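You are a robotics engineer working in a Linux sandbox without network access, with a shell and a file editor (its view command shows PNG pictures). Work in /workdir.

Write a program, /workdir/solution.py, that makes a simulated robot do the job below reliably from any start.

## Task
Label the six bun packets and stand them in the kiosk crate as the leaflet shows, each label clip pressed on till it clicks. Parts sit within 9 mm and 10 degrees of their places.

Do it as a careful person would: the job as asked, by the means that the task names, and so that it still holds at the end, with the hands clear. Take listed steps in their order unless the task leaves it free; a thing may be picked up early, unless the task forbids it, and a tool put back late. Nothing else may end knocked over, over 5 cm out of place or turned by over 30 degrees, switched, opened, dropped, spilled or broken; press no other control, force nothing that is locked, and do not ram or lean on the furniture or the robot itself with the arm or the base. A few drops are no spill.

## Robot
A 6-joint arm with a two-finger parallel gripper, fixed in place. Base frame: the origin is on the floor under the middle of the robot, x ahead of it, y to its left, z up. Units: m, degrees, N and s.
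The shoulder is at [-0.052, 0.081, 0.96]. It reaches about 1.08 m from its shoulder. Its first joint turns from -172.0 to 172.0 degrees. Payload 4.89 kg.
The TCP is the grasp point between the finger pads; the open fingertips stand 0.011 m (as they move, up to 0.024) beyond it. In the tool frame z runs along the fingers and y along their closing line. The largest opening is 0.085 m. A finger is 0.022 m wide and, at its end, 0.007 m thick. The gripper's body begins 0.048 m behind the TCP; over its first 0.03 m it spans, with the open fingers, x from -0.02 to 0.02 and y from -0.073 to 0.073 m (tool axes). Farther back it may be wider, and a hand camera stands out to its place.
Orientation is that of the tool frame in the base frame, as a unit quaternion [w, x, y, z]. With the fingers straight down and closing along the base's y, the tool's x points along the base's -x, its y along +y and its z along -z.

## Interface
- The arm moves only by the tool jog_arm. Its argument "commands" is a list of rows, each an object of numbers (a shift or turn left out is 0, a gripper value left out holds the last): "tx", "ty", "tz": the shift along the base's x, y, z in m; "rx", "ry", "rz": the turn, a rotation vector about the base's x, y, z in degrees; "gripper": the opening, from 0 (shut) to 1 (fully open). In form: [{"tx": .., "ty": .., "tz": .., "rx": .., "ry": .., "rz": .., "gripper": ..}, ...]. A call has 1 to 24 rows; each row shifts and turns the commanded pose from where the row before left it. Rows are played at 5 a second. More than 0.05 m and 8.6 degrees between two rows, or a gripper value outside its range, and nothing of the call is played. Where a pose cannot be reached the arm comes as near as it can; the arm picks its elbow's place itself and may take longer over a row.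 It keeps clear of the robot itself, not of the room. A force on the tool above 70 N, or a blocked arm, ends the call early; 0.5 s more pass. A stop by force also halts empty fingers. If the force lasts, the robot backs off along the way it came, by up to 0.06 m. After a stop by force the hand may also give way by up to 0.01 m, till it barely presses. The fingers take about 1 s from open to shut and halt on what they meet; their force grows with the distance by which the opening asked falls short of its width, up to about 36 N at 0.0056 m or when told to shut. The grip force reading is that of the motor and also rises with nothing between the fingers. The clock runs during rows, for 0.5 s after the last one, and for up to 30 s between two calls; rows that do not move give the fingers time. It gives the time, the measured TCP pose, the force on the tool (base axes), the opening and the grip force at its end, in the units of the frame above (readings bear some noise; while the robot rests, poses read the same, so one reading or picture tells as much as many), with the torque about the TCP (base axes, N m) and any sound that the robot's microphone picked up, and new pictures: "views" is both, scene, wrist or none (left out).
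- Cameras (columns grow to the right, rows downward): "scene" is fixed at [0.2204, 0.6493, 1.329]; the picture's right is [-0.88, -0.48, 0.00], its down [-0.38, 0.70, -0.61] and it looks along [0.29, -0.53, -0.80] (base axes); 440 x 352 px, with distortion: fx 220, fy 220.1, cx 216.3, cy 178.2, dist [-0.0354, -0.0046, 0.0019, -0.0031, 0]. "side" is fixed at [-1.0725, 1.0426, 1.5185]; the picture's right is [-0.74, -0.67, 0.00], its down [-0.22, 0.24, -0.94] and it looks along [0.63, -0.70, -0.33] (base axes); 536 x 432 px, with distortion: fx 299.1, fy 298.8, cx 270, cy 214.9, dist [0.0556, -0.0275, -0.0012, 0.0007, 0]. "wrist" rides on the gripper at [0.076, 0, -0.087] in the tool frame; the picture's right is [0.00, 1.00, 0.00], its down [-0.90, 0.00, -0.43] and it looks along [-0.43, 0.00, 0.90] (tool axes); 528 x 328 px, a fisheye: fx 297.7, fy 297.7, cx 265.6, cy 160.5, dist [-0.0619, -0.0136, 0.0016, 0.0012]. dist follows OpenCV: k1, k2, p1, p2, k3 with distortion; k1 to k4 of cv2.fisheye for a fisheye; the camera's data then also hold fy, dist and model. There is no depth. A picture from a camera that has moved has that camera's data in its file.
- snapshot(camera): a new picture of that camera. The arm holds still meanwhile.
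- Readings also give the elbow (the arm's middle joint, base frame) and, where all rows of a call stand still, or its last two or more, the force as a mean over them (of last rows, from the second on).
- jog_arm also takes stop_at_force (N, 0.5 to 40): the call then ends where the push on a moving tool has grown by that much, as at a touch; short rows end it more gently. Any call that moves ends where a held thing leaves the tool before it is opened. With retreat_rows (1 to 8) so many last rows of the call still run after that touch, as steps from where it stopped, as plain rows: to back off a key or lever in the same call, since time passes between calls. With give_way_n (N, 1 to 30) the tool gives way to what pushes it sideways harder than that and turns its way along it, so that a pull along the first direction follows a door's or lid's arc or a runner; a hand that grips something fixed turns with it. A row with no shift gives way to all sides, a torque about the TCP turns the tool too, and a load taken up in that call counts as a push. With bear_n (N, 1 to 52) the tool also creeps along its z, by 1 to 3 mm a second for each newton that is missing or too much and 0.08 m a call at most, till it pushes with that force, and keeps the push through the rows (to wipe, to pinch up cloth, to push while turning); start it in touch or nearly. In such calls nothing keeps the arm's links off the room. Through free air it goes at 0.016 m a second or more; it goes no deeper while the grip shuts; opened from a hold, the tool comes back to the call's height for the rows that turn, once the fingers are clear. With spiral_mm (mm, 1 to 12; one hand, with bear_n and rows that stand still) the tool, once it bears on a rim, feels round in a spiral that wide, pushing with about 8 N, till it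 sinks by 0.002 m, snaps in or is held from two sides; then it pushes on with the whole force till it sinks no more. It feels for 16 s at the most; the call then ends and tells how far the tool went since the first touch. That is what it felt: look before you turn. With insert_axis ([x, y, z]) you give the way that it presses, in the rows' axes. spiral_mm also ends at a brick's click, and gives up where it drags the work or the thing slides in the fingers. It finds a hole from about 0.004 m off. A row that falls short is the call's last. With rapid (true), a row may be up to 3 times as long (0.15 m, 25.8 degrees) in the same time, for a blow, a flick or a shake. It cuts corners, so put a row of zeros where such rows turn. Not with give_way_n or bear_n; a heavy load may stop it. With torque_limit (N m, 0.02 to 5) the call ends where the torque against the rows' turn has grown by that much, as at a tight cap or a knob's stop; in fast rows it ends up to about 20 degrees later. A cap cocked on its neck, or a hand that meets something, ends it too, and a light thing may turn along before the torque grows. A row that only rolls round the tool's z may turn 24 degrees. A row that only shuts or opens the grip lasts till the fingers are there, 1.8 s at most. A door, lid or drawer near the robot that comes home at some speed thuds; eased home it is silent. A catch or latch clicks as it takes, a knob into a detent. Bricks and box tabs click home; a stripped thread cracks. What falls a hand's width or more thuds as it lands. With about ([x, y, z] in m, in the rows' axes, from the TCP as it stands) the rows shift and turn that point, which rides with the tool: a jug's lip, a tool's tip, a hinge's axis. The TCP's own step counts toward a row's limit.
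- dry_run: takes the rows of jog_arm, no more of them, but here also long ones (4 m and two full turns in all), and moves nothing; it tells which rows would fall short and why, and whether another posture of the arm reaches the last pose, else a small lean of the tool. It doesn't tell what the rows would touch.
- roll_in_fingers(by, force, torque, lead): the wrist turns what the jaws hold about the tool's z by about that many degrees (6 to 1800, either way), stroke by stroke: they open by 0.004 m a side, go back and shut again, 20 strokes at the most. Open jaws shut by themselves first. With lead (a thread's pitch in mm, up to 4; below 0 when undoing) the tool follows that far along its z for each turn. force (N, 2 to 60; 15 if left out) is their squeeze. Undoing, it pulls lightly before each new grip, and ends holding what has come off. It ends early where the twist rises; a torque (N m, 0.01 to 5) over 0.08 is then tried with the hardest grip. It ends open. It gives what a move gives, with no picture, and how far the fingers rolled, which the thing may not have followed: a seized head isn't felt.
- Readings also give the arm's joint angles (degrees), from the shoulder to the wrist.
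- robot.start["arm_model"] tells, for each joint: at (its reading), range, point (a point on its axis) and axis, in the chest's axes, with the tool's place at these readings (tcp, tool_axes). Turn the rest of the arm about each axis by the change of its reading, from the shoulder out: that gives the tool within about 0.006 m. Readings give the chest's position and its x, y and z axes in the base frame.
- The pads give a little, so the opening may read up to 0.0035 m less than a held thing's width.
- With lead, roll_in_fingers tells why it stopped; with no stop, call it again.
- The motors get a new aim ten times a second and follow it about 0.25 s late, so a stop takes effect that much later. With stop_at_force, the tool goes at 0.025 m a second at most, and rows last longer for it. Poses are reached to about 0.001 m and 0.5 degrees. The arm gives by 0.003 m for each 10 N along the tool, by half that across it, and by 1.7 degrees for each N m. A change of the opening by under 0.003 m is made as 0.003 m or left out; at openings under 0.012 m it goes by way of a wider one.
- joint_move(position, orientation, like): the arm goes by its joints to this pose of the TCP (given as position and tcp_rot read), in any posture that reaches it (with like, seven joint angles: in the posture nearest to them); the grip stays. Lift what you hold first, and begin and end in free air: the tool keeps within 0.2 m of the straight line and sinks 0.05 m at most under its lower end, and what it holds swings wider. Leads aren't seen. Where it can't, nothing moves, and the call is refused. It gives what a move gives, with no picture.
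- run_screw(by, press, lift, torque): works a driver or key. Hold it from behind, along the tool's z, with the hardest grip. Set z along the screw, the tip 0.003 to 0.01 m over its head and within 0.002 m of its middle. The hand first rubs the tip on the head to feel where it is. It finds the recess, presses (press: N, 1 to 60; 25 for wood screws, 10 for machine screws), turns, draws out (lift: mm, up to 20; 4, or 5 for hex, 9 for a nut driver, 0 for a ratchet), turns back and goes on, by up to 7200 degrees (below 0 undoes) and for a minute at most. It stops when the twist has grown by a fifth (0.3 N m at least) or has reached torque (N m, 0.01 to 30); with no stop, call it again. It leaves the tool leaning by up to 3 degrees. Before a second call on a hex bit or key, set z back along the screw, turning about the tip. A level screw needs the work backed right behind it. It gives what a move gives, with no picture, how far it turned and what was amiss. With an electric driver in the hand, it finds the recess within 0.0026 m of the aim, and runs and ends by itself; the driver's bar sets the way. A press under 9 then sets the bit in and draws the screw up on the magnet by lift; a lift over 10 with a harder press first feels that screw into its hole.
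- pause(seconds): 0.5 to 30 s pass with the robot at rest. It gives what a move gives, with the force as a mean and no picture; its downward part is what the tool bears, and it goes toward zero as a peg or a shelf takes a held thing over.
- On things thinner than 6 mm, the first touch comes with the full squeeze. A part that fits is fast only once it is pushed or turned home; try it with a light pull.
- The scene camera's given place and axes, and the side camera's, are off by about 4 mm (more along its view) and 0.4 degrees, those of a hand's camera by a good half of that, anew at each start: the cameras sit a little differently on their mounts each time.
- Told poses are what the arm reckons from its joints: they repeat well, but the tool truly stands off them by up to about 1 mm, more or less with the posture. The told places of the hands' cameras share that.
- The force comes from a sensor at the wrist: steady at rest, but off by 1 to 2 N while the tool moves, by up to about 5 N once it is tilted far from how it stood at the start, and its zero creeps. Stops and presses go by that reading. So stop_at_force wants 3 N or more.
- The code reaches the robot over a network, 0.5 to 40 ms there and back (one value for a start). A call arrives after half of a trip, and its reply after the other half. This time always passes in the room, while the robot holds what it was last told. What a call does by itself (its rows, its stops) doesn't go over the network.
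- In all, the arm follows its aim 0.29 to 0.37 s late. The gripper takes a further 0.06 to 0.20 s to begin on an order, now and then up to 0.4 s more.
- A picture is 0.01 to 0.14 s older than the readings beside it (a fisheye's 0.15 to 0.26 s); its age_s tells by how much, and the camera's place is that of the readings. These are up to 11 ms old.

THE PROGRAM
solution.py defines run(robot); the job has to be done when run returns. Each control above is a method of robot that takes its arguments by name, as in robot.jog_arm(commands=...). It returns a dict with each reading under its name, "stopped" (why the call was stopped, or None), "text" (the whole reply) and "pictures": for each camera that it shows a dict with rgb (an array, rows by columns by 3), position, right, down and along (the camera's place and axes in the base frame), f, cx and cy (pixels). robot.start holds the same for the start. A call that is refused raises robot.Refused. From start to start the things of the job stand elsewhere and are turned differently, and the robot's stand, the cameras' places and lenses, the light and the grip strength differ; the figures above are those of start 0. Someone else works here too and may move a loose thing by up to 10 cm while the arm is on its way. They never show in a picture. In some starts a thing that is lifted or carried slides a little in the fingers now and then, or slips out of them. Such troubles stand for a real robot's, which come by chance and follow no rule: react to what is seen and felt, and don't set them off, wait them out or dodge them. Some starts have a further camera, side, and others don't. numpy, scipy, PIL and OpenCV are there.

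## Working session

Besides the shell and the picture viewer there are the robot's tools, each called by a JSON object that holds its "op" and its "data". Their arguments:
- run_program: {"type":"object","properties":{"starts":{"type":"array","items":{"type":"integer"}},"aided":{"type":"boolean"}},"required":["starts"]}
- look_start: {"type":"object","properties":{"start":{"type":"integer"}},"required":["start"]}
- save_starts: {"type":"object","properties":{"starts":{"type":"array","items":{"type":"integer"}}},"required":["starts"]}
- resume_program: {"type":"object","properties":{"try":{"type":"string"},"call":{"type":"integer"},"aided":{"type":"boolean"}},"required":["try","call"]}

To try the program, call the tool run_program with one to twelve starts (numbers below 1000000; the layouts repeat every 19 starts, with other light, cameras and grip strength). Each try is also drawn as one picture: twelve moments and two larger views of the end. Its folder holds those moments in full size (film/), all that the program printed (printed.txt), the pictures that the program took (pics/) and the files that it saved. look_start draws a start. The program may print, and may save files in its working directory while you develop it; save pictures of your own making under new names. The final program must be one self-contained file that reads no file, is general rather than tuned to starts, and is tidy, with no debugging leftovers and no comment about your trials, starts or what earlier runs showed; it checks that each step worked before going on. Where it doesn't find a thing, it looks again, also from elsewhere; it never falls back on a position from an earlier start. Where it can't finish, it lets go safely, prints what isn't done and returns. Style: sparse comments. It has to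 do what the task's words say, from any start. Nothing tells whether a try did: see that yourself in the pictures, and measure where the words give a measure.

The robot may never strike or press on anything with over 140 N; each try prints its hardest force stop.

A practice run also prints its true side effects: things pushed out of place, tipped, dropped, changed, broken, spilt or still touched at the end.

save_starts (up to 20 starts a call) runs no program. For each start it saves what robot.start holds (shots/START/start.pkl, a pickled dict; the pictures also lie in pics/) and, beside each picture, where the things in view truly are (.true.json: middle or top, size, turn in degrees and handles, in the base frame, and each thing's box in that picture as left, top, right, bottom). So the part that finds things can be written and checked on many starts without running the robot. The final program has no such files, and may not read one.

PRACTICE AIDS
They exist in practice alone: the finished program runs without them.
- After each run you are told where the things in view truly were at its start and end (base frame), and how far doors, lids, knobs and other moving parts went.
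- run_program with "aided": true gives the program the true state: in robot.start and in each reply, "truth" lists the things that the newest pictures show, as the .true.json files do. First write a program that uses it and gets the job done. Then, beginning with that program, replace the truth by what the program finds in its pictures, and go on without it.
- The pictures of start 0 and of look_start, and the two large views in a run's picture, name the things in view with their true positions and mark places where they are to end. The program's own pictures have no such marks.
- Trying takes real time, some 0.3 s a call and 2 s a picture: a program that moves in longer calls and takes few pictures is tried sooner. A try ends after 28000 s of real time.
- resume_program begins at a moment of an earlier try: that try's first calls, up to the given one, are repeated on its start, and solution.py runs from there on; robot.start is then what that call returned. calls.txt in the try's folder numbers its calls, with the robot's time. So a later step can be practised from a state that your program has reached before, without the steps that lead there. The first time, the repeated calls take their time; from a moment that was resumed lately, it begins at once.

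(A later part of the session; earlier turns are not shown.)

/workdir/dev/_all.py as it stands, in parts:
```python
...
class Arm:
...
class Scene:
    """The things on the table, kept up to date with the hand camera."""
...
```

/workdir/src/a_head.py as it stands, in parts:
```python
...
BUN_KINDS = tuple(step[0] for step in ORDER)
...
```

```bash
cd /workdir; cat src/f_job.py
```

```text
# ---------------------------------------------------------------- what stands where

# Camera positions about the crate, with the heading relative to its y and the pitch.
SURVEY = (((0.08, -0.14, 0.38), 40, 5), ((0.12, -0.2, 0.41), -15, 20), ((0.0, -0.2, 0.41), 0, 8),
          ((-0.05, -0.3, 0.31), 0, 0), ((-0.28, -0.2, 0.41), 0, 15), ((-0.15, -0.08, 0.38), -70, 5))
SEARCH_POINTS = ((-0.3, 0.1, 0), (0.22, 0, 0), (0, -0.16, 0), (0, 0.13, 0), (-0.55, 0.1, 0))
CELLS = {(x, y): (buns, colour) for buns, colour, y in ORDER for x in COLUMNS}


def fixtures(site, leaflet):
    """Room kept free for the tray rack, the label feeder and the leaflet."""
    return [Thing('grey', site, [box((0.4, 1.0), (0.02, 0.7), (-0.5, 1.2)),
                                 box((-0.61, -0.46), (-0.125, 0.025), (0, 0.08))]),
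            Thing('paper', leaflet @ Pose(R=turn(X, -35)), [box((-0.215, 0.215), (0, 0.2), (0, 0.335))])]


class Scene:
    """The things on the table, kept up to date with the hand camera."""

    def __init__(self, arm):
        self.arm = arm
        self.site = self.crate = self.load = self.last_grip = None
        self.rail, self.fixtures, self.loose = [], [], []
        self.placed, self.labelled = {}, {}
        self.zones, self.views, self.misses, self.failures = {}, [], [], 0

    def settled(self):
        return [thing for thing in (self.crate, *self.rail, *self.placed.values(), *self.labelled.values()) if thing]

    def things(self, *without):
        return [thing for thing in self.settled() + self.loose if thing not in without]

    def obstacles(self, *without):
        return self.things(*without) + self.fixtures

    def cell(self, key):
        return self.crate.pose @ Pose((*key, CRATE_FLOOR))

    def missing(self):
        kinds = [kind for pair in CELLS.values() for kind in pair]
        for thing in (*self.placed.values(), *self.labelled.values(), *self.loose):
            kinds.remove(thing.kind)
        return kinds

    def go(self, goal):
        body, obstacles = Body(self.arm.opening, self.load), self.obstacles()
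        for slack, stops in itertools.product((0, 0.007, 0.014), ([], [neutral(goal.p)])):
            poses = [self.arm.pose, *stops, goal]
            legs = [route(a, b, body, obstacles, slack) for a, b in zip(poses, poses[1:])]
            if all(legs):
                whole = self.arm.follow(sum(legs, []), 2 if self.load else 3)
                if not whole or np.linalg.norm(self.arm.pose.p - legs[-1][-1].p[-1]) > 0.01:
                    raise Trouble('the arm did not arrive')
                return
        raise Trouble('there is no clear way')

    def look_from(self, eye, heading, pitch):
        axes = hand_axes(heading, pitch)
        self.go(Pose(eye - axes @ LENS, axes))
        return self.arm.look(self.zones)

    def look_at_crate(self, eye, heading, pitch):
        return self.look_from(self.crate.pose(eye), self.crate.pose.yaw + 90 + heading, pitch)

    def look_around(self, point, sides):
        """Views of the point from those of the sides that the arm can get to."""
        views, body = [], Body(self.arm.opening)
        for side in sides:
            heading = bearing(point - SHOULDER) + side
            for pitch in (5, 20, 35):
                axes = hand_axes(heading, pitch)
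                gaze = axes @ (-0.25, 0, 0.97)
                eye = point + gaze * (TABLE_TOP + 0.32 - point[2]) / gaze[2]
                goal = Pose(eye - axes @ LENS, axes)
                ways = route(self.arm.pose, goal, body, self.obstacles())
                if ways and ways[-1].drawn_in < 0.02 and np.linalg.norm(ways[-1].p[-1] - goal.p) < 0.02 \
                        and ways[-1].gaps(body, self.obstacles())[-1] > 0.02:
                    views.append(self.look_from(eye, heading, pitch))
                    break
        return views

    def locate_crate(self):
        for heading in (55, 20, 85, -15, 40, 5, 70, -45):
            pose = spot_crate(self.look_from(0.47 * direction(heading) + 1.22 * Z, heading, 22))
            if pose:
                self.site, self.crate = pose, Thing('wood', pose, CRATE_SHAPE)
                self.fixtures = fixtures(pose, pose @ Pose((0, 0.15, 0)))
                self.zones = colour_zones(pose, pose, None)
                return
        raise Trouble('the crate is not in sight')

    def track_crate(self):
        before = self.crate.pose
        score, pose = match_crate(self.views, before.p, before.yaw + np.arange(-30, 31, 2))
        if score < 0.25:
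            self.crate = None
            raise Trouble('the crate is not where it was')
        pose = fit_crate(pose, self.views, self.things(self.crate), calibrate=not self.rail)[0]
        self.crate = self.crate.at(pose)
        for thing in (*self.placed.values(), *self.labelled.values()):
            thing.pose = pose @ before.inv() @ thing.pose

    def doubts(self, thing):
        """How often a grip has failed where a packet's fin is taken to be."""
        return sum(np.linalg.norm(thing.top - miss) < 0.03 for miss in self.misses if thing.kind in BUN_KINDS)

    def sort_out(self):
        """Finds the packets and clips that stand as before, and any packet that has fallen into a cell."""
        views, before, rail = self.views, self.loose, self.rail
        self.loose, self.rail = [], []

        def as_before(thing):
            unmoved = any(old.kind == thing.kind and old.standing and apart(old, thing) < 0.012 for old in before)
            return not before or (unmoved and not self.doubts(thing))

        self.loose = list(filter(as_before, find_clips(views, self.site, self.missing(), self.things())))
        self.rail = [rail_under(self.loose)] if len(self.loose) > 3 else rail
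        for key, (kind, _) in CELLS.items():
            if key not in self.placed and kind in self.missing():
                packet = find_in_cell(kind, self.cell(key), views, self.things())
                self.loose += [packet] if packet and not self.doubts(packet) else []
        wanted = [kind for kind in self.missing() if kind in BUN_KINDS]
        self.loose += filter(as_before, find_packets(views, self.site, wanted, self.things()))

    def survey(self):
        if not self.crate:
            self.locate_crate()
        self.arm.grip(FULL_OPENING)
        self.views = [self.look_at_crate(*place) for place in SURVEY]
        self.track_crate()
        leaflet = find_leaflet(self.views, self.site, self.settled())
        self.fixtures, self.zones = fixtures(self.site, leaflet), colour_zones(self.site, self.crate.pose, leaflet)
        for view in self.views:
            view.expect(self.zones)
        self.sort_out()
        self.search()

    def search(self):
        """Looks for the missing things where their colour shows, and takes more views while it shows nowhere."""
        points, tried = list(self.site(SEARCH_POINTS)), []
        if self.last_grip:
            points.insert(0, np.append(self.last_grip.p[:2], TABLE_TOP))
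        while self.missing():
            leads = ((kind, spot) for kind in dict.fromkeys(self.missing())
                     for spot in colour_spots(kind, self.views, self.site, self.things(), self.fixtures)
                     if not any(kind == other and np.linalg.norm(spot - old) < 0.06 for other, old in tried))
            lead = next(leads, None) if len(tried) < 10 else None
            if lead:
                if not self.examine(*lead):
                    tried.append(lead)
            elif points:
                self.views += self.look_around(points.pop(0), (30, -30))
            else:
                return

    def examine(self, kind, spot):
        """Looks at the spot from all sides; True if a thing of the kind lies there."""
        views, known = self.look_around(spot, (0, 50, 110, -50, -110)), self.things()
        views += self.views[:len(SURVEY)] if len(views) < 4 else []
        stray = find_stray(kind, spot, views, known)
        if not stray:
            return False
        alikes = look_alikes(stray, self.crate, known)
        alikes.sort(key=lambda t: (self.doubts(t), not t.standing, -top_sign(t, views, known) - t.pose.R[2, 2] / 100))
        self.loose += alikes[:1]
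        return bool(alikes)

    def confirm(self, view, *without):
        """Trouble if the view shows that a waiting packet has been moved."""
        load = [self.load.at(view.hand @ self.load.pose)] if self.load else []
        for thing in self.loose:
            if thing.kind in BUN_KINDS and thing.standing and thing not in without:
                match, pixels = agreement(thing, [view], self.things(thing) + load)
                if pixels > 400 and match < 0.3:
                    raise Trouble(f'a {thing.name} has been moved')

    def confirm_crate(self, view):
        load = self.load.at(view.hand @ self.load.pose)
        pose, hits, marks = fit_crate(self.crate.pose, [view], self.things(self.crate) + [load])
        if marks > 15 and (hits < 0.72 * marks or np.linalg.norm(pose.p - self.crate.pose.p) > 0.0035):
            raise Trouble('the crate has been moved')

    def sight(self, thing, view):
        """The standing thing's pose in a fresh view; Trouble if it is not where it was."""
        others, seen = self.things(thing), thing
        if thing in self.placed.values():
            others.append(Thing(thing.kind, thing.pose, LOWER_BUNS))
            seen = Thing(thing.kind, thing.pose, UPPER_BUNS)
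        now = fit(seen, [view], others, STANDING)
        match, pixels = agreement(now, [view], others)
        aside = np.linalg.norm(np.cross(unit(seen.middle - view.camera.p), now.middle - seen.middle))
        if not pixels or (match > 0.35 and aside < 0.014):
            return now.pose
        # One poor view does not outweigh surveys that keep showing the thing there.
        if self.failures > 1:
            return thing.pose
        self.placed = {key: packet for key, packet in self.placed.items() if packet is not thing}
        raise Trouble(f'a {thing.name} has been moved')

    def free_spots(self, thing, R=np.eye(3)):
        """Poses of the thing on the bare table within easy reach, each with a cost."""
        grid = level_grid(self.site, (-0.7, 0.4), (-0.3, 0.35), 0, 0.01)
        bare = ndimage.uniform_filter(evidence(self.views, 'table', grid, self.things()), 15)
        grid, bare = grid[::2, ::2].reshape(-1, 3), bare[::2, ::2].ravel()
        room = np.min([distances(grid + z * Z, self.obstacles(thing)) for z in (0.01, 0.05)], 0)
        far = np.linalg.norm((grid - SHOULDER)[:, :2], axis=1)
        costs = 500 * np.maximum(0.11 - room, 0) + 40 * (1 - bare) + 200 * np.maximum(far - 0.83, 0)
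        costs += 200 * np.maximum(-0.13 - self.site.local(grid)[:, 1], 0)
        costs += 15 * np.linalg.norm(grid - thing.middle, axis=1)
        costs[(room < 0.075) | (bare < 0.7) | (far > 0.93)] = np.inf
        rest = Pose(-thing.at(Pose(R=R)).lowest * Z, R)
        angles = (-30, 0, 30, 150, 180, 210) if thing.kind in BUN_KINDS else range(0, 360, 30)
        return [(upright(grid[i], bearing(grid[i] - SHOULDER) + angle) @ rest, costs[i] + 0.05 * abs(wrap(angle, 180)))
                for i in ranked(costs, 60) for angle in angles]

    def lying_spots(self, clip):
        """Poses of the clip lying on a free spot from which the hand can stand it up."""
        spots, others = self.free_spots(clip, clip.pose.R), self.obstacles(clip)
        stands = self.free_spots(clip)

        def rated(places, pinch):
            return rate([place @ pinch.grip for place, _ in places], pinch, others, TABLE_TOP)

        costs = np.min([rated(spots, pinch) + rated(stands, pinch).min() for pinch in RIGHTING if pinch.cost == 6], 0)
        return [(spot, cost + 2 * more) for (spot, cost), more in zip(spots, costs) if np.isfinite(more)]


# ---------------------------------------------------------------- the job

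# A clip clicks only near the middle of its fin: the shifts along it to try, each with its force.
PRESSES = ((0, 22), (0.003, 22), (-0.003, 22), (0.006, 22), (-0.006, 22), (0, 32), (0.009, 22), (-0.009, 22))


class Job(Scene):
    def __init__(self, robot):
        super().__init__(Arm(robot))
        self.origin, self.wary, self.put_aside = None, False, []

    def holding(self):
        return self.load is not None and self.arm.opening > 0.0009

    def approach(self, plan):
        """Looks once more from close by, and brings the open fingers round the thing."""
        arm, thing = self.arm, plan.thing
        arm.grip(plan.pinch.opening)
        self.go(plan.hover)
        view = arm.look(self.zones)
        if self.wary:
            self.confirm(view, thing)
        if thing.standing:
            pose = self.sight(thing, view)
            # From a slanting view the distance is less sure than that of the survey.
            if -view.hand.R[2, 2] > np.cos(np.radians(22)):
                thing.pose = pose
        arm.move(plan.hover)
        if arm.move(plan.pick, stop_at_force=5):
            arm.trim(plan.pick)
        elif np.linalg.norm(arm.pose.p - plan.pick.p) > 0.003:
            self.back_off(plan, 'the fingers met something')

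    def back_off(self, plan, reason):
        self.misses.append(plan.thing.top)
        self.arm.grip(plan.pinch.opening)
        self.arm.move(self.arm.pose.shifted(plan.hover.p - plan.pick.p))
        raise Trouble(reason)

    def take(self, plan):
        arm, thing = self.arm, plan.thing
        self.approach(plan)
        arm.grip(0)
        width = 0.002 if thing.kind in BUN_KINDS else max(plan.pinch.width, 0.008)
        if not 0.45 * width < arm.opening < width + 0.004:
            self.back_off(plan, f'the grip missed a {thing.name}')
        self.loose.remove(thing)
        self.load, self.origin, self.misses = plan.load, plan.pick if thing.standing else plan.above(0), []

    def tip_up(self, plan):
        """Stands a fallen packet up between loose fingers: a firm grip would lever it against the table."""
        self.approach(plan)
        self.misses.append(plan.thing.top)
        self.arm.follow([plan.arc], 2, stop_at_force=7)
        self.arm.grip(0.04)
        self.arm.move(self.arm.pose.shifted(-HOVER * self.arm.pose.R[:, 2]))

    def carry(self, plan, rise):
        """Brings the load above its place; returns the tool's pose there, allowing for a slide in the fingers."""
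        self.go(plan.above(rise))
        view = self.arm.look(self.zones)
        if not self.holding():
            raise Trouble('something slipped out of the fingers')
        if self.wary:
            self.confirm(view)
            self.confirm_crate(view)
        expected, others = self.load.at(view.hand @ self.load.pose), self.things()
        seen = fit(expected, [view], others, IN_FINGERS)
        if agreement(seen, [view], others)[0] > agreement(expected, [view], others)[0] + 0.1:
            self.load = self.load.at(view.hand.inv() @ seen.pose)
        return (plan.place @ self.load.pose.inv()).shifted(rise * Z)

    def lower(self, depth):
        """Straight down till a touch; returns how far the tool went."""
        top, steps = self.arm.pose.p[2], int(np.ceil(depth / 0.003))
        self.arm.play([row(-depth / steps * Z)] * steps, stop_at_force=4)
        return top - self.arm.pose.p[2]

    def let_go(self):
        thing = self.load.at(self.arm.pose @ self.load.pose)
        self.arm.grip(min(self.arm.opening + 0.022, FULL_OPENING))
        self.load = None
        self.arm.move(self.arm.pose.shifted(HOVER * Z))
        return thing

    def set_down(self, plan, rise):
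        above = self.carry(plan, rise)
        self.arm.trim(above)
        if self.lower(rise + 0.015) < rise - 0.024:
            self.arm.move(above)
            raise Trouble(f'a {plan.thing.name} did not go all the way down')
        thing = self.let_go()
        return thing.at(upright((*thing.pose.p[:2], plan.place.p[2]), thing.pose.yaw))

    def plans_aside(self, thing):
        """Plans that stand the thing up or on a free spot, the plainest first; None for one that can't be."""
        others, spots = self.obstacles(thing), self.free_spots(thing)
        if thing.kind in CLIP_KINDS and spots:
            for pinches in STANDING_UP + [RIGHTING] * (not thing.standing):
                yield plan_transfer(thing, pinches, spots, others, HOVER)
            for pinches in [] if thing.standing else LAYING_DOWN:
                yield plan_transfer(thing, pinches, self.lying_spots(thing), others, HOVER)
        elif thing.standing:
            for pinches in (SKEWED, SQUARE):
                yield plan_transfer(thing, pinches, spots, others, HOVER)
        elif thing.kind in BUN_KINDS:
            plans = plan_tipping(thing, others), plan_lifting(thing, spots, others)
            on_top = thing.lowest > TABLE_TOP + DIVIDERS - 0.015
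            yield from plans[::-1] if on_top else plans

    def set_aside(self, thing):
        """Stands the thing up, or on a free spot; False if the arm can't, or has just put it there."""
        if thing.standing and any(apart(thing, other) < 0.015 for other in self.put_aside):
            return False
        plan = next(filter(None, self.plans_aside(thing)), None)
        if isinstance(plan, Tipping):
            self.tip_up(plan)
        elif plan:
            self.take(plan)
            self.loose.append(self.set_down(plan, HOVER))
            self.put_aside.append(self.loose[-1])
        else:
            self.misses += [] if thing.standing else [thing.top]
            return False
        if not thing.standing:
            self.survey()
        return True

    def plan_into_cell(self, packet, key):
        places = [(self.cell(key), 0), (self.cell(key) @ HALF_TURN, 0)]
        return plan_transfer(packet, SQUARE, places, self.obstacles(packet), CELL_RISE)

    def plan_onto_fin(self, clip, key):
        clip.pose = facing(clip.pose, self.crate.pose)
        places = [(self.placed[key].pose @ Pose((0, 0, CLIP_HOME)), 0)]
        plans = (plan_transfer(clip, pinches, places, self.obstacles(clip), HOVER) for pinches in ON_FACES)
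        return next(filter(None, plans), None)

    def choose(self, kind, planner, key):
        """The best plan for a thing of the kind. Where there is none, it or a packet near it is first set aside."""
        for _ in range(6):
            mine = [thing for thing in self.loose if thing.kind == kind]
            if not mine:
                raise Trouble(f'no {NAMES[kind]} is in sight')
            plans = [planner(thing, key) for thing in mine if thing.standing]
            if any(plans):
                return min(filter(None, plans), key=lambda plan: plan.cost + 60 * plan.length)
            near = {thing: min(apart(thing, other) for other in mine)
                    for thing in self.loose if thing.kind in (kind, *BUN_KINDS)}
            if not any(self.set_aside(thing) for thing in sorted(near, key=near.get) if near[thing] < 0.25):
                break
        raise Trouble(f'no {NAMES[kind]} can be reached')

    def gather(self):
        """Brings nearer those packets that can't go straight into their row, before the crate fills."""
        for packet in sorted(self.loose, key=lambda thing: np.linalg.norm(thing.pose.p - SHOULDER)):
            keys = [key for key in CELLS if CELLS[key][0] == packet.kind and key not in self.placed]
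            plans = (self.plan_into_cell(packet, key) for key in keys)
            if keys and packet in self.loose and not (packet.standing and any(plans)):
                self.set_aside(packet)

    def fill(self, key):
        plan = self.choose(CELLS[key][0], self.plan_into_cell, key)
        self.take(plan)
        packet = self.set_down(plan, CELL_RISE)
        self.placed[key] = packet.at(facing(packet.pose, self.crate.pose))

    def straddle(self, above, across):
        """Lowers the clip over the fin till it meets its catch."""
        for side in (0, 0.004, -0.004, 0.008, -0.008):
            self.arm.trim(above.shifted(side * across))
            if self.lower(HOVER + 0.005) > HOVER - 0.017:
                return
            self.arm.move(above.shifted(side * across))
        raise Trouble('a clip did not go over its fin')

    def push(self, clicks, limit):
        """Presses down in small steps till a click, the force or the clip's sliding; then eases off."""
        arm, depth = self.arm, 0.0
        top, rest = arm.pose.p[2], arm.force[2]
        while arm.clicks == clicks and arm.force[2] - rest < limit and top - arm.pose.p[2] < 0.008 and depth < 0.04:
            arm.play([row(-0.003 * Z), row(), row()])
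            depth += 0.003
        arm.play([row((depth - top + arm.pose.p[2]) * Z), row()])

    def label(self, key):
        arm, packet = self.arm, self.placed[key]
        arm.grip(FULL_OPENING)
        view = self.look_at_crate((key[0], key[1] - 0.19, 0.28), 0, 20)
        if self.wary:
            self.confirm(view)
        packet.pose = packet.pose @ Pose(packet.pose.local(self.sight(packet, view).p) * X)
        plan = self.choose(CELLS[key][1], self.plan_onto_fin, key)
        self.take(plan)
        above, clicks = self.carry(plan, HOVER), arm.clicks
        self.straddle(above, plan.place.R[:, 1])
        touch = arm.pose
        for shift, limit in PRESSES:
            if arm.clicks == clicks and (shift or limit > 22):
                arm.move(arm.pose.shifted(0.004 * Z))
                arm.trim(touch.shifted(shift * plan.place.R[:, 0] + 0.004 * Z))
                self.lower(0.012)
            self.push(clicks, limit)
            if arm.clicks > clicks:
                self.labelled[key] = self.let_go().at(plan.place)
                return
        arm.move(above)
        raise Trouble('a clip did not click')

    def free_hand(self):
        """Puts back what the hand still holds, or else stands it on what is below."""
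        self.last_grip = self.arm.pose
        try:
            if self.holding():
                self.go(self.origin.shifted(HOVER * Z))
                self.arm.trim(self.origin.shifted(HOVER * Z))
        except Trouble:
            self.last_grip = self.arm.pose
        try:
            if self.holding():
                self.lower(max(self.arm.pose.p[2] - self.origin.p[2], 0) + 0.015)
                self.loose.append(self.let_go())
        except Trouble:
            pass
        self.load = None

    def open_steps(self):
        steps = ((self.fill, self.placed), (self.label, self.labelled))
        return [(step, (x, y)) for _, _, y in ORDER for step, done in steps for x in COLUMNS if (x, y) not in done]

    def work(self):
        """Takes the steps in order. After a trouble it frees the hand, surveys the table anew and tries again."""
        stale = True
        while self.open_steps():
            try:
                self.wary = not stale
                if stale:
                    self.survey()
                    self.gather()
                step, key = self.open_steps()[0]
                step(key)
                self.failures, self.put_aside, stale = 0, [], False
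            except Trouble as trouble:
                self.free_hand()
                self.failures, stale = self.failures + 1, True
                if self.failures == 7:
                    return print(f'Stopped: {trouble}.')

    def finish(self):
        """Takes the hand clear and tells what is not done."""
        try:
            self.arm.grip(FULL_OPENING)
            views = [self.look_at_crate(*place) for place in SURVEY[2:4]] if self.crate else []
        except Trouble:
            views = []
        for (x, y), kinds in CELLS.items():
            for kind, thing in zip(kinds, (self.placed.get((x, y)), self.labelled.get((x, y)))):
                match, pixels = agreement(thing, views, self.things(thing)) if thing else (0, 0)
                if not thing or (pixels > 400 and match < 0.15):
                    print(f"Not done: the {NAMES[kind]} on the {'right' if x > 0 else 'left'} is not in its place.")


def run(robot):
    job = Job(robot)
    job.work()
    job.finish()
```

```bash
cd /workdir; cat src/e_plan.py; cat src/d_arm.py; cat dev/upto.py; cat dev/overcrate.py; cat dev/lo.sh; cat dev/mk.py
```

```text
# ---------------------------------------------------------------- choosing grips

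HOVER, CELL_RISE = 0.045, 0.075

# The tool's pose in the thing's frame as the fingers shut, and once they have turned the thing.
Pinch = collections.namedtuple('Pinch', 'pose grip opening width cost')


def top_pinches(top, depth, opening, pitches, offsets, skews=(0,), rolls=(0,), end_pitch=180):
    """Pinches of a thin upright part by its faces."""

    def tool(offset, heading, pitch, roll):
        tips = np.array([offset, 0, top - depth + 0.009 * abs(np.sin(np.radians(pitch)))])
        axes = hand_axes(heading, pitch, roll)
        return Pose(tips - fingertip(0.003) * axes[:, 2], axes)

    return [Pinch(tool(offset, side + skew, pitch, roll), tool(offset, side, np.clip(pitch, -end_pitch, end_pitch), 0),
                  opening, 0.003, 0.35 * abs(pitch) + 500 * abs(offset) + abs(skew) + 0.5 * abs(roll))
            for side, pitch, offset, skew, roll in itertools.product((0, 180), pitches, offsets, skews, rolls)]


def end_pinches(pitches, opening):
    """Pinches of a clip by its ends; of a lying one with the fingers' lowest corner just above its floor."""
    pinches = []
    for side, sign, pitch, depth, extra in itertools.product((90, -90), (1, -1), pitches, (18, 12, 23), range(3)):
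        axes = hand_axes(side, sign * pitch)
        rise = 11 * abs(np.cos(np.radians(pitch))) - 2 + extra if pitch > 30 else 0
        tips = np.array([0, -np.sign(axes[1, 2]) * rise, -depth]) / 1000
        grip = Pose(tips - fingertip(CLIP_LENGTH) * axes[:, 2], axes)
        pinches.append(Pinch(grip, grip, opening, CLIP_LENGTH, 3 * extra + abs(depth - 18)))
    return pinches


ALONG_FIN = (0, -0.015, 0.015, -0.03, 0.03)
SQUARE = top_pinches(PACKET_TOP, 0.024, 0.034, range(-35, 36, 5), ALONG_FIN[:3])
SKEWED = top_pinches(PACKET_TOP, 0.024, 0.07, range(-60, 61, 5), ALONG_FIN, range(-56, 57, 4))
SIDELONG = top_pinches(PACKET_TOP, 0.022, 0.03, range(-70, 71, 10), ALONG_FIN, rolls=range(-10, 11, 5))
SCOOPING = [top_pinches(PACKET_TOP, 0.024, opening, range(-most, most + 1, 10), ALONG_FIN, (0,), range(-60, 61, 5), end)
            for opening, most, end in ((0.044, 50, 50), (0.03, 50, 50), (0.04, 120, 40), (0.03, 120, 70))]
ON_FACES = [top_pinches(0, 0.019, opening, range(-35, 36, 5), (0, -0.01, 0.01)) for opening in (0.034, 0.02)]
STANDING_UP = [top_pinches(0, 0.019, 0.024, range(-100, 101, 10), ALONG_FIN[:3], rolls=range(-30, 31, 5)),
               top_pinches(0, 0.013, 0.016, range(-30, 31, 10), ALONG_FIN[:3], rolls=range(-25, 26, 5)),
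               end_pinches((0, 10, 20), 0.074)]
RIGHTING = end_pinches((40, 50, 60), 0.082)
LAYING_DOWN = [end_pinches((60, 75, 90, 105, 120), opening) for opening in (0.082, 0.072)]


def rate(poses, pinch, things, floor):
    """A cost for each tool pose: it should be well clear of things and able to rise straight up."""
    p, R = np.array([pose.p for pose in poses]), np.array([pose.R for pose in poses])
    joints, beyond = solve_joints(p, R)
    usable = in_range(joints) & ~beyond.any(1) & (np.abs(joints[:, 5]) < JOINT_HIGH[5] - 0.05)
    costs = np.full(len(p), np.inf)
    p, R = p[usable], R[usable]
    gaps = Body(pinch.opening).gaps(p, R, things)
    lowest = np.minimum(Body(pinch.opening).lowest(p, R), Body(pinch.width).lowest(p, R))
    drawn_in = np.linalg.norm(solve_joints(p + 0.08 * Z, R)[1], axis=1)
    costs[usable] = np.where((gaps > 0.004) & (lowest > floor + 0.0012),
                             1500 * np.maximum(0.014 - gaps, 0) + 400 * drawn_in, np.inf)
    return costs


def ranked(costs, count):
    return [i for i in np.argsort(costs)[:count] if np.isfinite(costs[i])]


class Transfer:
    """How the hand takes a thing, and where it sets it down."""

    def __init__(self, thing, pinch, place, cost):
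        self.thing, self.pinch, self.place, self.cost = thing, pinch, place, cost
        self.load = thing.at(pinch.grip.inv())

    @property
    def pick(self):
        return self.thing.pose @ self.pinch.pose

    @property
    def length(self):
        return np.linalg.norm(self.place.p - self.thing.pose.p)

    @property
    def hover(self):
        """Off the pick along the pinched faces: upward, or backward where these lie flat."""
        normal = self.thing.pose.R @ self.pinch.grip.R[:, 1]
        away = Z if abs(normal[2]) < 0.85 else -self.pick.R[:, 2]
        return self.pick.shifted(HOVER * unit(away - normal * (normal @ away)))

    def above(self, rise):
        return (self.place @ self.pinch.grip).shifted(rise * Z)

    def approachable(self, others):
        hand, down = Body(self.pinch.opening), straight(self.hover, self.pick)
        graze = 0 if self.thing.standing else 0.0025
        return (down.possible and down.gaps(hand, others).min() > 0.003
                and down.gaps(hand, [self.thing]).min() > -graze
                and route(neutral(self.hover.p), self.hover, hand, others + [self.thing], 0.007) is not None)

    def clear(self, others, rise):
        pick, loaded, into = self.pick, Body(0.005, self.load), straight(self.above(rise), self.above(0))
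        if not (into.possible and into.drawn_in < 0.0005 and self.approachable(others)):
            return False
        if not self.thing.standing:
            return route(self.hover.shifted(0.1 * Z), self.above(rise), loaded, others, 0.01) is not None
        room = min(0.005, distances(self.thing.rim, others).min() - 0.008)
        return (loaded.gaps(pick.p[None], pick.R[None], others)[0] > room
                and route(pick, self.above(rise), loaded, others) is not None)


class Tipping(Transfer):
    """How loose fingers raise a fallen packet by its fin, about the edge of its foot."""

    @property
    def arc(self):
        foot = self.thing.pose(foot_edge(self.thing))
        fallen, stood = (Pose(foot, pose.R) for pose in (self.thing.pose, self.place))
        lag = min(1, np.linalg.norm(self.pinch.pose.turn_to(self.pinch.grip)) / np.linalg.norm(fallen.turn_to(stood)))
        poses = [fallen.toward(stood, share) @ Pose(-foot_edge(self.thing))
                 @ self.pinch.pose.toward(self.pinch.grip, min(1, share / (lag + 1e-6)))
                 for share in np.linspace(0, 1, 40)]
        return Way(np.array([pose.p for pose in poses]), np.array([pose.R for pose in poses]))

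    def clear(self, others, rise):
        arc, hand = self.arc, Body(self.pinch.opening)
        return (arc.possible and arc.drawn_in < 0.0005 and arc.gaps(hand, others).min() > 0.003
                and hand.lowest(arc.p, arc.R).min() > TABLE_TOP + 0.001 and self.approachable(others))


def foot_edge(packet):
    return -0.021 * np.sign(packet.pose.R[2, 1]) * Y


def plan_tipping(packet, others):
    pose, foot = packet.pose, packet.pose(foot_edge(packet))
    lean = np.degrees(np.arctan2(pose.R[2, 1], pose.R[2, 2]))
    stood = Pose(foot, turn(pose.R[:, 0], -lean)) @ Pose(-foot) @ pose
    in_the_way = [thing for thing in others if thing.kind != 'wood' or foot[2] < TABLE_TOP + 0.005]
    if stood.tilt > 35 or not 15 < abs(lean) < 110 or distances(packet.at(stood).rim, in_the_way).min() < -0.006:
        return None
    plans = (plan_transfer(packet, pinches, [(stood, 0)], others, HOVER, Tipping) for pinches in SCOOPING)
    return next(filter(None, plans), None)


def plan_lifting(packet, spots, others):
    """Lifts a fallen packet by its fin; never with a grip that would lever its foot down onto what it lies on."""
    if abs(packet.pose.R[2, 1]) > 0.3 and packet.lowest < TABLE_TOP + 0.004:
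        return None
    up = packet.pose.R[2]
    pinches = [pinch for pinch in SIDELONG if up @ (pinch.pose.R - pinch.grip.R)[:, 2] > -0.02]
    return plan_transfer(packet, pinches, spots, others, HOVER)


def plan_transfer(thing, pinches, places, others, rise, manner=Transfer):
    """The cheapest pinch and place (a pose with its cost) that leave a clear way, or None."""
    itself = [thing] if thing.kind in BUN_KINDS and thing.standing else []
    costs = rate([thing.pose @ pinch.pose for pinch in pinches], pinches[0], others + itself, thing.lowest)
    costs += [pinch.cost for pinch in pinches]
    best = None
    for k in ranked(costs, 100 if places else 0):
        if best and costs[k] + min(cost for _, cost in places) > best.cost - 2:
            break
        ends = rate([place @ pinches[k].grip for place, _ in places], pinches[k], others, TABLE_TOP)
        ends += [costs[k] + cost for _, cost in places]
        plans = (manner(thing, pinches[k], places[j][0], ends[j]) for j in ranked(ends, 3))
        better = (plan for plan in plans if not best or plan.cost < best.cost - 2)
        best = next((plan for plan in better if plan.clear(others, rise)), best)
    return best


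# ---------------------------------------------------------------- moving the arm

def row(shift=(0, 0, 0), rotation=(0, 0, 0)):
    return dict(zip(('tx', 'ty', 'tz', 'rx', 'ry', 'rz'), map(float, [*shift, *np.degrees(rotation)])))


class Arm:
    def __init__(self, robot):
        self.robot, self.lens, self.clicks = robot, None, 0
        self.note(robot.start)

    def note(self, reply):
        w, *xyz = reply['tcp_rot']
        self.pose = Pose(reply['position'], Rotation.from_quat([*xyz, w]).as_matrix())
        self.opening = float(np.clip(reply['grip_width'], 0, FULL_OPENING))
        self.force = np.array(reply.get('mean force') or reply['wrist_force'], float)
        self.stopped, self.text = reply.get('stopped'), reply.get('text', '')
        self.clicks += bool(re.search('heard:.*(snap|click)', self.text))

    def play(self, rows, **options):
        """Plays the rows; False if they were cut short."""
        for i in range(0, len(rows), 24):
            try:
                self.note(self.robot.jog_arm(commands=rows[i:i + 24], **options))
            except self.robot.Refused as refusal:
                raise Trouble(f'a move was refused ({refusal})') from None
            if 'left the tool' in self.text:
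                raise Trouble('something slipped out of the fingers')
            if self.stopped:
                return False
        return True

    def grip(self, opening):
        self.play([dict(row(), gripper=opening / FULL_OPENING), row()])

    def follow(self, ways, stride=3, **options):
        rows, last = [], self.pose
        for way in ways:
            if np.linalg.norm(way.p[-1] - last.p) + np.linalg.norm(last.turn_to(way[-1])) < 0.0003:
                continue
            for i in [*range(stride, len(way.p) - 1, stride), -1]:
                shift, rotation = way.p[i] - last.p, last.turn_to(way[i])
                parts = 1 + int(max(np.linalg.norm(shift) / 0.048, np.linalg.norm(rotation) / 0.145))
                rows += [row(shift / parts, rotation / parts)] * parts
                last = way[i]
            rows.append(row())
        return self.play(rows, **options)

    def move(self, goal, **options):
        return self.follow([straight(self.pose, goal)], stride=1, **options)

    def trim(self, goal):
        for _ in range(2):
            if np.linalg.norm(goal.p - self.pose.p) > 0.0006 or np.linalg.norm(self.pose.turn_to(goal)) > 0.005:
                self.move(goal)

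    def look(self, zones):
        self.play([row()])
        picture = self.robot.snapshot(camera='wrist')['pictures']['wrist']
        self.lens = self.lens or Lens(picture)
        return View(picture, self.lens, self.pose, self.opening, zones)




# ======== stop when nothing lies any more (development only)
_gather = Job.gather
def _g2(self):
    for t in list(self.loose):
        for _ in range(3):
            lying = [t for t in self.loose if not t.standing]
            if lying: self.set_aside(lying[0])
        break
    _log('loose', [_d(t) for t in self.loose if t.kind in BUN_KINDS])
    self.open_steps = lambda: []
    raise Trouble('enough')
Job.gather = _g2
Job.finish = lambda self: None
_fh = Job.free_hand
def _fh2(self):
    _fh(self)
    if self.failures >= 2: self.failures = 6
Job.free_hand = _fh2


# ======== drop packets over the crate (development only)
_rng = [None]; _dropped = set(); _key = [None]
_go = Scene.go
def _dgo(self, goal):
    if _rng[0] is None: _rng[0] = np.random.default_rng(int(self.arm.robot.start['pictures']['wrist']['rgb'].sum()) + 1)
    inside = lambda p: (np.abs(self.crate.pose.local(p)[:2]) < (0.155, 0.118)).all()
    if not (self.load and self.load.kind in BUN_KINDS and len(self.placed) not in _dropped and inside(goal.p)): return _go(self, goal)
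    _dropped.add(len(self.placed)); arm = self.arm; play = arm.play
    def cut(rows, **o):
        ps = arm.pose.p + np.cumsum([[r['tx'], r['ty'], r['tz']] for r in rows], 0)
        ok = [i for i, p in enumerate(ps) if inside(p) and i > 3]
        k = int(_rng[0].choice(ok)); op = (arm.opening + 0.012) / FULL_OPENING
        rows = (rows + [row()] * 3)[:k + 4]
        rows = rows[:k] + [dict(r, gripper=min(op, 1)) for r in rows[k:]]
        head, tail = rows[:-20], rows[-20:]
        if head: play(head)
        play(tail); _log('   DROP', self.load.kind, 'at', self.crate.pose.local(ps[k]), f'{ok.index(k)}/{len(ok)}'); del arm.play
        arm.grip(0)
        raise Trouble('dropped on purpose')
    arm.play = cut
    return _go(self, goal)
Scene.go = _dgo
Job.open_steps = lambda self: [(self.fill, (x, y)) for _, _, y in ORDER for x in COLUMNS if (x, y) not in self.placed]
Job.finish = lambda self: _log('placed', len(self.placed))
_fh = Job.free_hand
def _fh2(self):
    _fh(self)
    if self.failures >= 4: self.failures = 6
Job.free_hand = _fh2
#!/bin/bash
grep -E "DROP|OFF|-> examine|tip_up|take .*TILT|!! (take|tip_up|carry|sight|survey)|back_off|reply|set_aside False|!! fill [^d]" /workdir/runs/$1/log.txt | grep -vE "heard: thud'\]|stopped in row [0-9]+: (at a touch|touch)" | awk -v f=${2:-0} '{t=substr($1,2)+0} t>=f' | sed -E 's/ +/ /g; s/missing \[[^]]*\] last//; s/bun packet//' | cut -c1-${W:-150} | head -${3:-40}
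import glob,sys
src=''.join(open(f).read() for f in sorted(glob.glob('/workdir/src/*.py')))
if 'final' not in sys.argv: src+=open('/workdir/dev/z_debug.py').read()
for a in sys.argv[1:]:
    if a.endswith('.py'): src+=open(a).read()
open('/workdir/solution.py','w').write(src); compile(src,'solution.py','exec'); print(len(src.splitlines()),'lines')
```

{"op": "resume_program", "data": {"try": "runs/036_start50", "call": 55, "aided": true}}

```text
start 50: the program ran to its end; ended at 137 s after 25 calls; force stops 0; side effects: none; picture: runs/037_start50/film.png
truly, at the start (base frame, m): golden bun packet middle [0.781, 0.395, 0.819], turned -54.0 degrees; golden bun packet middle [1.122, 0.015, 0.819], turned 139.0 degrees; sugared bun packet middle [1.064, 0.156, 0.819], turned 146.0 degrees; sugared bun packet middle [0.577, 0.326, 0.819], turned 73.0 degrees; cocoa bun packet middle [0.619, 0.19, 0.819], turned 143.0 degrees; cocoa bun packet middle [1.022, -0.094, 0.819], turned -21.0 degrees; red label clip middle [0.819, -0.117, 0.777], turned -45.0 degrees; red label clip middle [0.657, 0.043, 0.777], turned -45.0 degrees; green label clip middle [0.603, 0.096, 0.777], turned -45.0 degrees; green label clip middle [0.765, -0.064, 0.777], turned -45.0 degrees; blue label clip middle [0.711, -0.011, 0.777], turned -45.0 degrees; blue label clip middle [0.873, -0.171, 0.777], turned -45.0 degrees; red sticker middle [0.423, 0.423, 0.815], turned -45.0 degrees; label feeder middle [0.457, 0.457, 0.777], turned -45.0 degrees; gift box right inner wall middle [0.328, 0.513, 0.741], turned to 0.0 degrees (shut 90.0, open 0.0); gift box right wall top middle [0.307, 0.534, 0.741], turned to 0.0 degrees (shut 90.0, open 0.0)
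truly, at the end (base frame, m): golden bun packet middle [0.781, 0.395, 0.819], turned -54.0 degrees; golden bun packet middle [1.009, 0.238, 0.781], turned 135.0 degrees; sugared bun packet middle [0.656, 0.519, 0.819], turned -139.0 degrees; sugared bun packet middle [0.577, 0.326, 0.819], turned 73.0 degrees; cocoa bun packet middle [0.619, 0.19, 0.819], turned 143.0 degrees; cocoa bun packet middle [1.022, -0.094, 0.819], turned -21.0 degrees; red label clip middle [0.819, -0.117, 0.777], turned -45.0 degrees; red label clip middle [0.657, 0.043, 0.777], turned -45.0 degrees; green label clip middle [0.603, 0.096, 0.777], turned -45.0 degrees; green label clip middle [0.765, -0.064, 0.777], turned -45.0 degrees; blue label clip middle [0.711, -0.011, 0.777], turned -45.0 degrees; blue label clip middle [0.873, -0.171, 0.777], turned -45.0 degrees; wooden kiosk crate middle [0.87, 0.113, 0.776], turned -45.0 degrees; label rail middle [0.738, -0.037, 0.765], turned -45.0 degrees; leaflet middle [1.094, 0.352, 0.873], turned -46.0 degrees
truly, parts that move: gift box right inner wall turns from 90 (shut) to 0 (open) degrees: 0 at the start, 0 to 0 on the way, 0 at the end; gift box right wall top turns from 90 (shut) to 0 (open) degrees: 0 at the start, 0 to 0 on the way, 0 at the end; gift box right lid wing turns from 90 (shut) to 0 (open) degrees: 0 at the start, 0 to 0 on the way, 0 at the end
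```

```bash
cd /workdir; cut -c1-220 runs/037_start50/log.txt | head -60
```

```text
[101] survey
[101] locate_crate
[108]    view 1
[113]    view 2
[119]    view 3
[123]    view 4
[126]    view 5
[129]    view 6
[133]    view 7
[137]    view 8
[137]   -> survey missing [] placed 0 crate [0.8686 0.1127 0.74  ] -45.0 mount [ 0.0018  0.001  -0.0004] cpu 9
[137] loose ['sugared@[0.655 0.521 0.74 ]', 'golden@[0.78  0.395 0.74 ]', 'cocoa@[ 1.022 -0.095  0.74 ]', 'cocoa@[0.618 0.19  0.74 ]', 'sugared@[0.576 0.326 0.74 ]', 'golden@[0.98  0.208 0.74 ]']
[137] free_hand
[137] end
```

```bash
cd /workdir; cat dev/z_debug.py
```

```text
# ======== DEBUG (development only)
import pickle as _pk, time as _tm
np.set_printoptions(precision=4, suppress=True, linewidth=200)
_LOG = open('log.txt', 'w'); _N = [0]; _TRUTH = [None]; _T = [0]; _JOB = [None]; _SEEN = {}; _PEAK = [0]
def _log(*a): print(f'[{_T[0]:.0f}]', *a, file=_LOG, flush=True)
_std = ('time','position','tcp_rot','wrist_force','mean force','torque','grip_w','grasp_f','joint','elbow','chest','truth','picture')
_note = Arm.note
def _n(self, reply):
    _note(self, reply); _T[0] = reply.get('time', 0); _PEAK[0] = max(_PEAK[0], self.force[2])
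    extra = [l for l in self.text.split('\n') if l and not l.startswith(_std)]
    extra = [l for l in extra if 'as much as was asked' not in l]
    if extra: _log('   reply', extra[:3], self.pose.p, self.force)
Arm.note = _n
class _R:
    def __init__(s, r): s.r = r; s.start = r.start
    def jog_arm(s, **k): return s.r.jog_arm(**k)
    def snapshot(s, **k):
        r = s.r.snapshot(**k); s.pic = r['pictures'][k['camera']]; _TRUTH[0] = r.get('truth'); return r
    def __getattr__(s, n): return getattr(s.r, n)
_look = Arm.look
def _l(self, zones):
    v = _look(self, zones); _N[0] += 1; j = _JOB[0]
    pz = lambda t: (t.kind, t.pose.p, t.pose.R, 'rail' if t in j.rail else 'loose' if t in j.loose else '')
    _pk.dump(dict(pic=self.robot.pic, p=self.pose.p, R=self.pose.R, opening=self.opening, truth=_TRUTH[0], zones=zones,
                  site=(j.site.p, j.site.R) if j.site else None, fixtures=[(t.kind, t.pose.p, t.pose.R, t.bulk) for t in j.fixtures],
                  mount=(self.lens.mount.p, self.lens.mount.R), cast=self.lens.cast, things=[pz(t) for t in j.things()], load=pz(j.load) if j.load else None), open(f'v{_N[0]:03d}.pkl', 'wb'))
    _log('   view', _N[0])
    mine = j.things() + ([j.load.at(self.pose @ j.load.pose)] if j.load else [])
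    for t in _TRUTH[0] or []:
        k = t['name'].split()[0]
        if j.rail and ('packet' in t['name'] or 'clip' in t['name'] or 'crate' in t['name']):
            cs = [q.pose([0, 0, 0.079 if k in BUN_KINDS else 0.036 if k == 'wooden' else -0.015]) for q in mine if q.kind == {'wooden': 'wood'}.get(k, k) and q not in j.rail]
            e = min([np.linalg.norm(t['centre'] - c) for c in cs] + [9])
            key = (t['name'], *np.round(t['centre'], 2))
            if (e > 0.008 or t['tilt'] > 5) and key not in _SEEN:
                _SEEN[key] = 1; _log('   OFF', t['name'], t['centre'], 'yaw', t['yaw'], 'tilt', t['tilt'], f'by {e:.3f}')
    return v
Arm.look = _l
def _true(kind, pose):
    c = pose([0, 0, 0.079 if kind in BUN_KINDS else -0.015])
    ts = [t for t in _TRUTH[0] or [] if t['name'].startswith(kind) and ('packet' in t['name'] or 'clip' in t['name'])]
    if not ts: return ''
    t = min(ts, key=lambda t: np.linalg.norm(t['centre'] - c))
    return f"true-est {((t['centre'] - c) @ pose.R * 1000).round(1)} yaw {wrap(t['yaw'] - pose.yaw, 180):.1f} tilt {t['tilt']}/{pose.tilt:.1f}"
def _d(a):
    if isinstance(a, Thing): return f'{a.kind}@{a.pose.p.round(3)}' + ('' if a.standing else f' TILT {a.pose.tilt:.0f} z {a.pose.R[:, 2].round(2)}')
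    if isinstance(a, Transfer): return f'{_d(a.thing)} pitch {Pose(R=a.pinch.grip.R @ np.diag([-1, 1, -1])).tilt:.0f} open {a.pinch.opening} mis {np.degrees(np.linalg.norm(a.pinch.pose.turn_to(a.pinch.grip))):.0f} cost {a.cost:.0f} to {a.place.p.round(3)}'
    if isinstance(a, Pose): return str(a.p.round(4))
    if isinstance(a, View): return 'view'
    return str(a)
def _wrap(name, after=None, quiet=False):
    f = getattr(Job, name)
    def g(self, *a, **k):
        _JOB[0] = self; t0 = _tm.process_time()
        if not quiet: _log(name, *map(_d, a))
        try: r = f(self, *a, **k)
        except Trouble as e: _log('  !!', name, e); raise
        if after: _log('  ->', name, after(self, r, *a), f'cpu {_tm.process_time() - t0:.0f}' if _tm.process_time() - t0 > 8 else '')
        return r
    setattr(Job, name, g)
def _pushed(j, r, *a):
    p = _PEAK[0]; _PEAK[0] = -9
    return f'clicks {j.arm.clicks} z {j.arm.pose.p[2]} peak {p}'
_wrap('locate_crate'); _wrap('fill'); _wrap('label'); _wrap('free_hand'); _wrap('tip_up', lambda j, r, *a: f'{j.arm.opening} {j.arm.force}'); _wrap('finish')
_wrap('survey', lambda j, r: f'missing {j.missing()} placed {len(j.placed)} crate {j.crate.pose.p} {j.crate.pose.yaw:.1f} mount {j.arm.lens.mount.p}')
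_wrap('examine', lambda j, r, *a: f'{r} missing {j.missing()} last {[_d(t) for t in j.loose[-1:]]} {j.loose[-1].pose([0, 0, 0.079 if j.loose[-1].kind in BUN_KINDS else -0.015]) if r else ""}')
_wrap('sight', lambda j, r, t, *a: f'{t.kind} moved {((r.p - t.pose.p) @ r.R * 1000).round(1)} {wrap(r.yaw - t.pose.yaw):.1f} {_true(t.kind, r)}', True)
_wrap('take', lambda j, r, *a: f'width {j.arm.opening} F {j.arm.force}')
_wrap('carry', lambda j, r, p, *a: f'shift {((j.load.pose.p - p.load.pose.p) @ j.load.pose.R * 1000).round(1)[0]} {_true(j.load.kind, j.arm.pose @ j.load.pose)}', True)
_wrap('lower', lambda j, r, d: f'{r:.4f} of {d:.3f} F {j.arm.force}', True)
_wrap('set_aside', lambda j, r, *a: r); _wrap('push', _pushed, True)
_run = run
def run(robot):
    _run(_R(robot)); _log('end')
_bo = Job.back_off
def _b(self, plan, reason):
    _log('   back_off width', self.arm.opening, 'F', self.arm.force, 'off', (self.arm.pose.p - plan.pick.p) * 1000); _bo(self, plan, reason)
Job.back_off = _b
```

```bash
cd /workdir; cat >> dev/upto.py <<'EOF'
EOF
cat > dev/resumed.py <<'EOF'


# ======== a resumed run has no memory: forget the packets that truly don't stand (development only)
_search = Scene.search; _first = [True]; _ALL = {}
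_look2 = Arm.look
def _l2(self, zones):
    v = _look2(self, zones)
    for t in _TRUTH[0] or []: _ALL[(t['name'], *np.round(t['centre'], 2))] = t
    return v
Arm.look = _l2
def _s2(self):
    if _first[0]:
        _first[0] = False
        good = lambda q: any(t['name'].startswith(q.kind) and t['tilt'] < 5 and np.linalg.norm(t['centre'] - q.pose([0, 0, 0.079])) < 0.01 for t in _ALL.values())
        self.loose = [q for q in self.loose if q.kind not in BUN_KINDS or not q.standing or good(q)]
    return _search(self)
Scene.search = _s2
EOF
python3 dev/mk.py dev/upto.py dev/resumed.py
```

```text
1783 lines
```

{"op": "resume_program", "data": {"try": "runs/036_start50", "call": 55, "aided": true}}

```text
start 50: the program ran to its end; ended at 237 s after 74 calls; force stops 0; side effects: none; picture: runs/038_start50/film.png
truly, at the start (base frame, m): golden bun packet middle [0.781, 0.395, 0.819], turned -54.0 degrees; golden bun packet middle [1.122, 0.015, 0.819], turned 139.0 degrees; sugared bun packet middle [1.064, 0.156, 0.819], turned 146.0 degrees; sugared bun packet middle [0.577, 0.326, 0.819], turned 73.0 degrees; cocoa bun packet middle [0.619, 0.19, 0.819], turned 143.0 degrees; cocoa bun packet middle [1.022, -0.094, 0.819], turned -21.0 degrees; red label clip middle [0.819, -0.117, 0.777], turned -45.0 degrees; red label clip middle [0.657, 0.043, 0.777], turned -45.0 degrees; green label clip middle [0.603, 0.096, 0.777], turned -45.0 degrees; green label clip middle [0.765, -0.064, 0.777], turned -45.0 degrees; blue label clip middle [0.711, -0.011, 0.777], turned -45.0 degrees; blue label clip middle [0.873, -0.171, 0.777], turned -45.0 degrees; red sticker middle [0.423, 0.423, 0.815], turned -45.0 degrees; label feeder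 middle [0.457, 0.457, 0.777], turned -45.0 degrees; gift box right inner wall middle [0.328, 0.513, 0.741], turned to 0.0 degrees (shut 90.0, open 0.0); gift box right wall top middle [0.307, 0.534, 0.741], turned to 0.0 degrees (shut 90.0, open 0.0)
truly, at the end (base frame, m): golden bun packet middle [0.781, 0.395, 0.819], turned -54.0 degrees; golden bun packet middle [1.014, 0.234, 0.781], turned 135.0 degrees; sugared bun packet middle [0.656, 0.519, 0.819], turned -139.0 degrees; sugared bun packet middle [0.577, 0.326, 0.819], turned 73.0 degrees; cocoa bun packet middle [0.619, 0.19, 0.819], turned 143.0 degrees; cocoa bun packet middle [1.022, -0.094, 0.819], turned -21.0 degrees; red label clip middle [0.819, -0.117, 0.777], turned -45.0 degrees; red label clip middle [0.657, 0.043, 0.777], turned -45.0 degrees; green label clip middle [0.603, 0.096, 0.777], turned -45.0 degrees; green label clip middle [0.765, -0.064, 0.777], turned -45.0 degrees; blue label clip middle [0.711, -0.011, 0.777], turned -45.0 degrees; blue label clip middle [0.873, -0.171, 0.777], turned -45.0 degrees; leaflet middle [1.094, 0.352, 0.873], turned -46.0 degrees; wooden kiosk crate middle [0.87, 0.113, 0.776], turned -45.0 degrees
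truly, parts that move: gift box right inner wall turns from 90 (shut) to 0 (open) degrees: 0 at the start, 0 to 0 on the way, 0 at the end; gift box right wall top turns from 90 (shut) to 0 (open) degrees: 0 at the start, 0 to 0 on the way, 0 at the end; gift box right outer wall turns from 90 (shut) to 0 (open) degrees: 0 at the start, 0 to 0 on the way, 0 at the end
```

```bash
cd /workdir; grep -v "view" runs/038_start50/log.txt | cut -c1-250 | head -60
```

```text
[101] survey
[101] locate_crate
[137] examine golden [0.9844 0.2588 0.79  ]
[148]    OFF golden bun packet [1.009, 0.238, 0.781] yaw 135.0 tilt 74 by 0.280
[157]   -> examine True missing [] last ['golden@[0.953 0.184 0.76 ] TILT 73 z [0.68 0.67 0.3 ]'] [1.0068 0.2366 0.7838] 
[157]   -> survey missing [] placed 0 crate [0.8687 0.1128 0.74  ] -45.1 mount [ 0.0019  0.0006 -0.0003] cpu 18
[157] set_aside golden@[0.953 0.184 0.76 ] TILT 73 z [0.68 0.67 0.3 ]
[157] tip_up golden@[0.953 0.184 0.76 ] TILT 73 z [0.68 0.67 0.3 ] pitch 40 open 0.04 mis 80 cost 78 to [0.943 0.173 0.74 ]
[190]   -> tip_up 0.04 [-0.4  0.1  1. ] 
[190] survey
[199]    OFF golden bun packet [1.014, 0.234, 0.781] yaw 135.0 tilt 74 by 0.008
[218] examine golden [0.9901 0.2531 0.79  ]
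[237]   -> examine True missing [] last ['golden@[1.037 0.257 0.793] TILT 107 z [-0.68 -0.67 -0.29]'] [0.9826 0.2039 0.77  ] 
[237]   -> survey missing [] placed 0 crate [0.8687 0.1129 0.74  ] -45.1 mount [ 0.0019  0.0006 -0.0003] cpu 15
[237]   -> set_aside True cpu 16
[237] set_aside golden@[1.037 0.257 0.793] TILT 107 z [-0.68 -0.67 -0.29]
[237]   -> set_aside False 
[237] set_aside golden@[1.037 0.257 0.793] TILT 107 z [-0.68 -0.67 -0.29]
[237]   -> set_aside False 
[237] loose ['sugared@[0.655 0.521 0.74 ]', 'golden@[0.78  0.395 0.74 ]', 'cocoa@[ 1.021 -0.095  0.74 ]', 'cocoa@[0.618 0.19  0.74 ]', 'sugared@[0.577 0.326 0.74 ]', 'golden@[1.037 0.257 0.793] TILT 107 z [-0.68 -0.67 -0.29]']
[237] free_hand
[237] end
```

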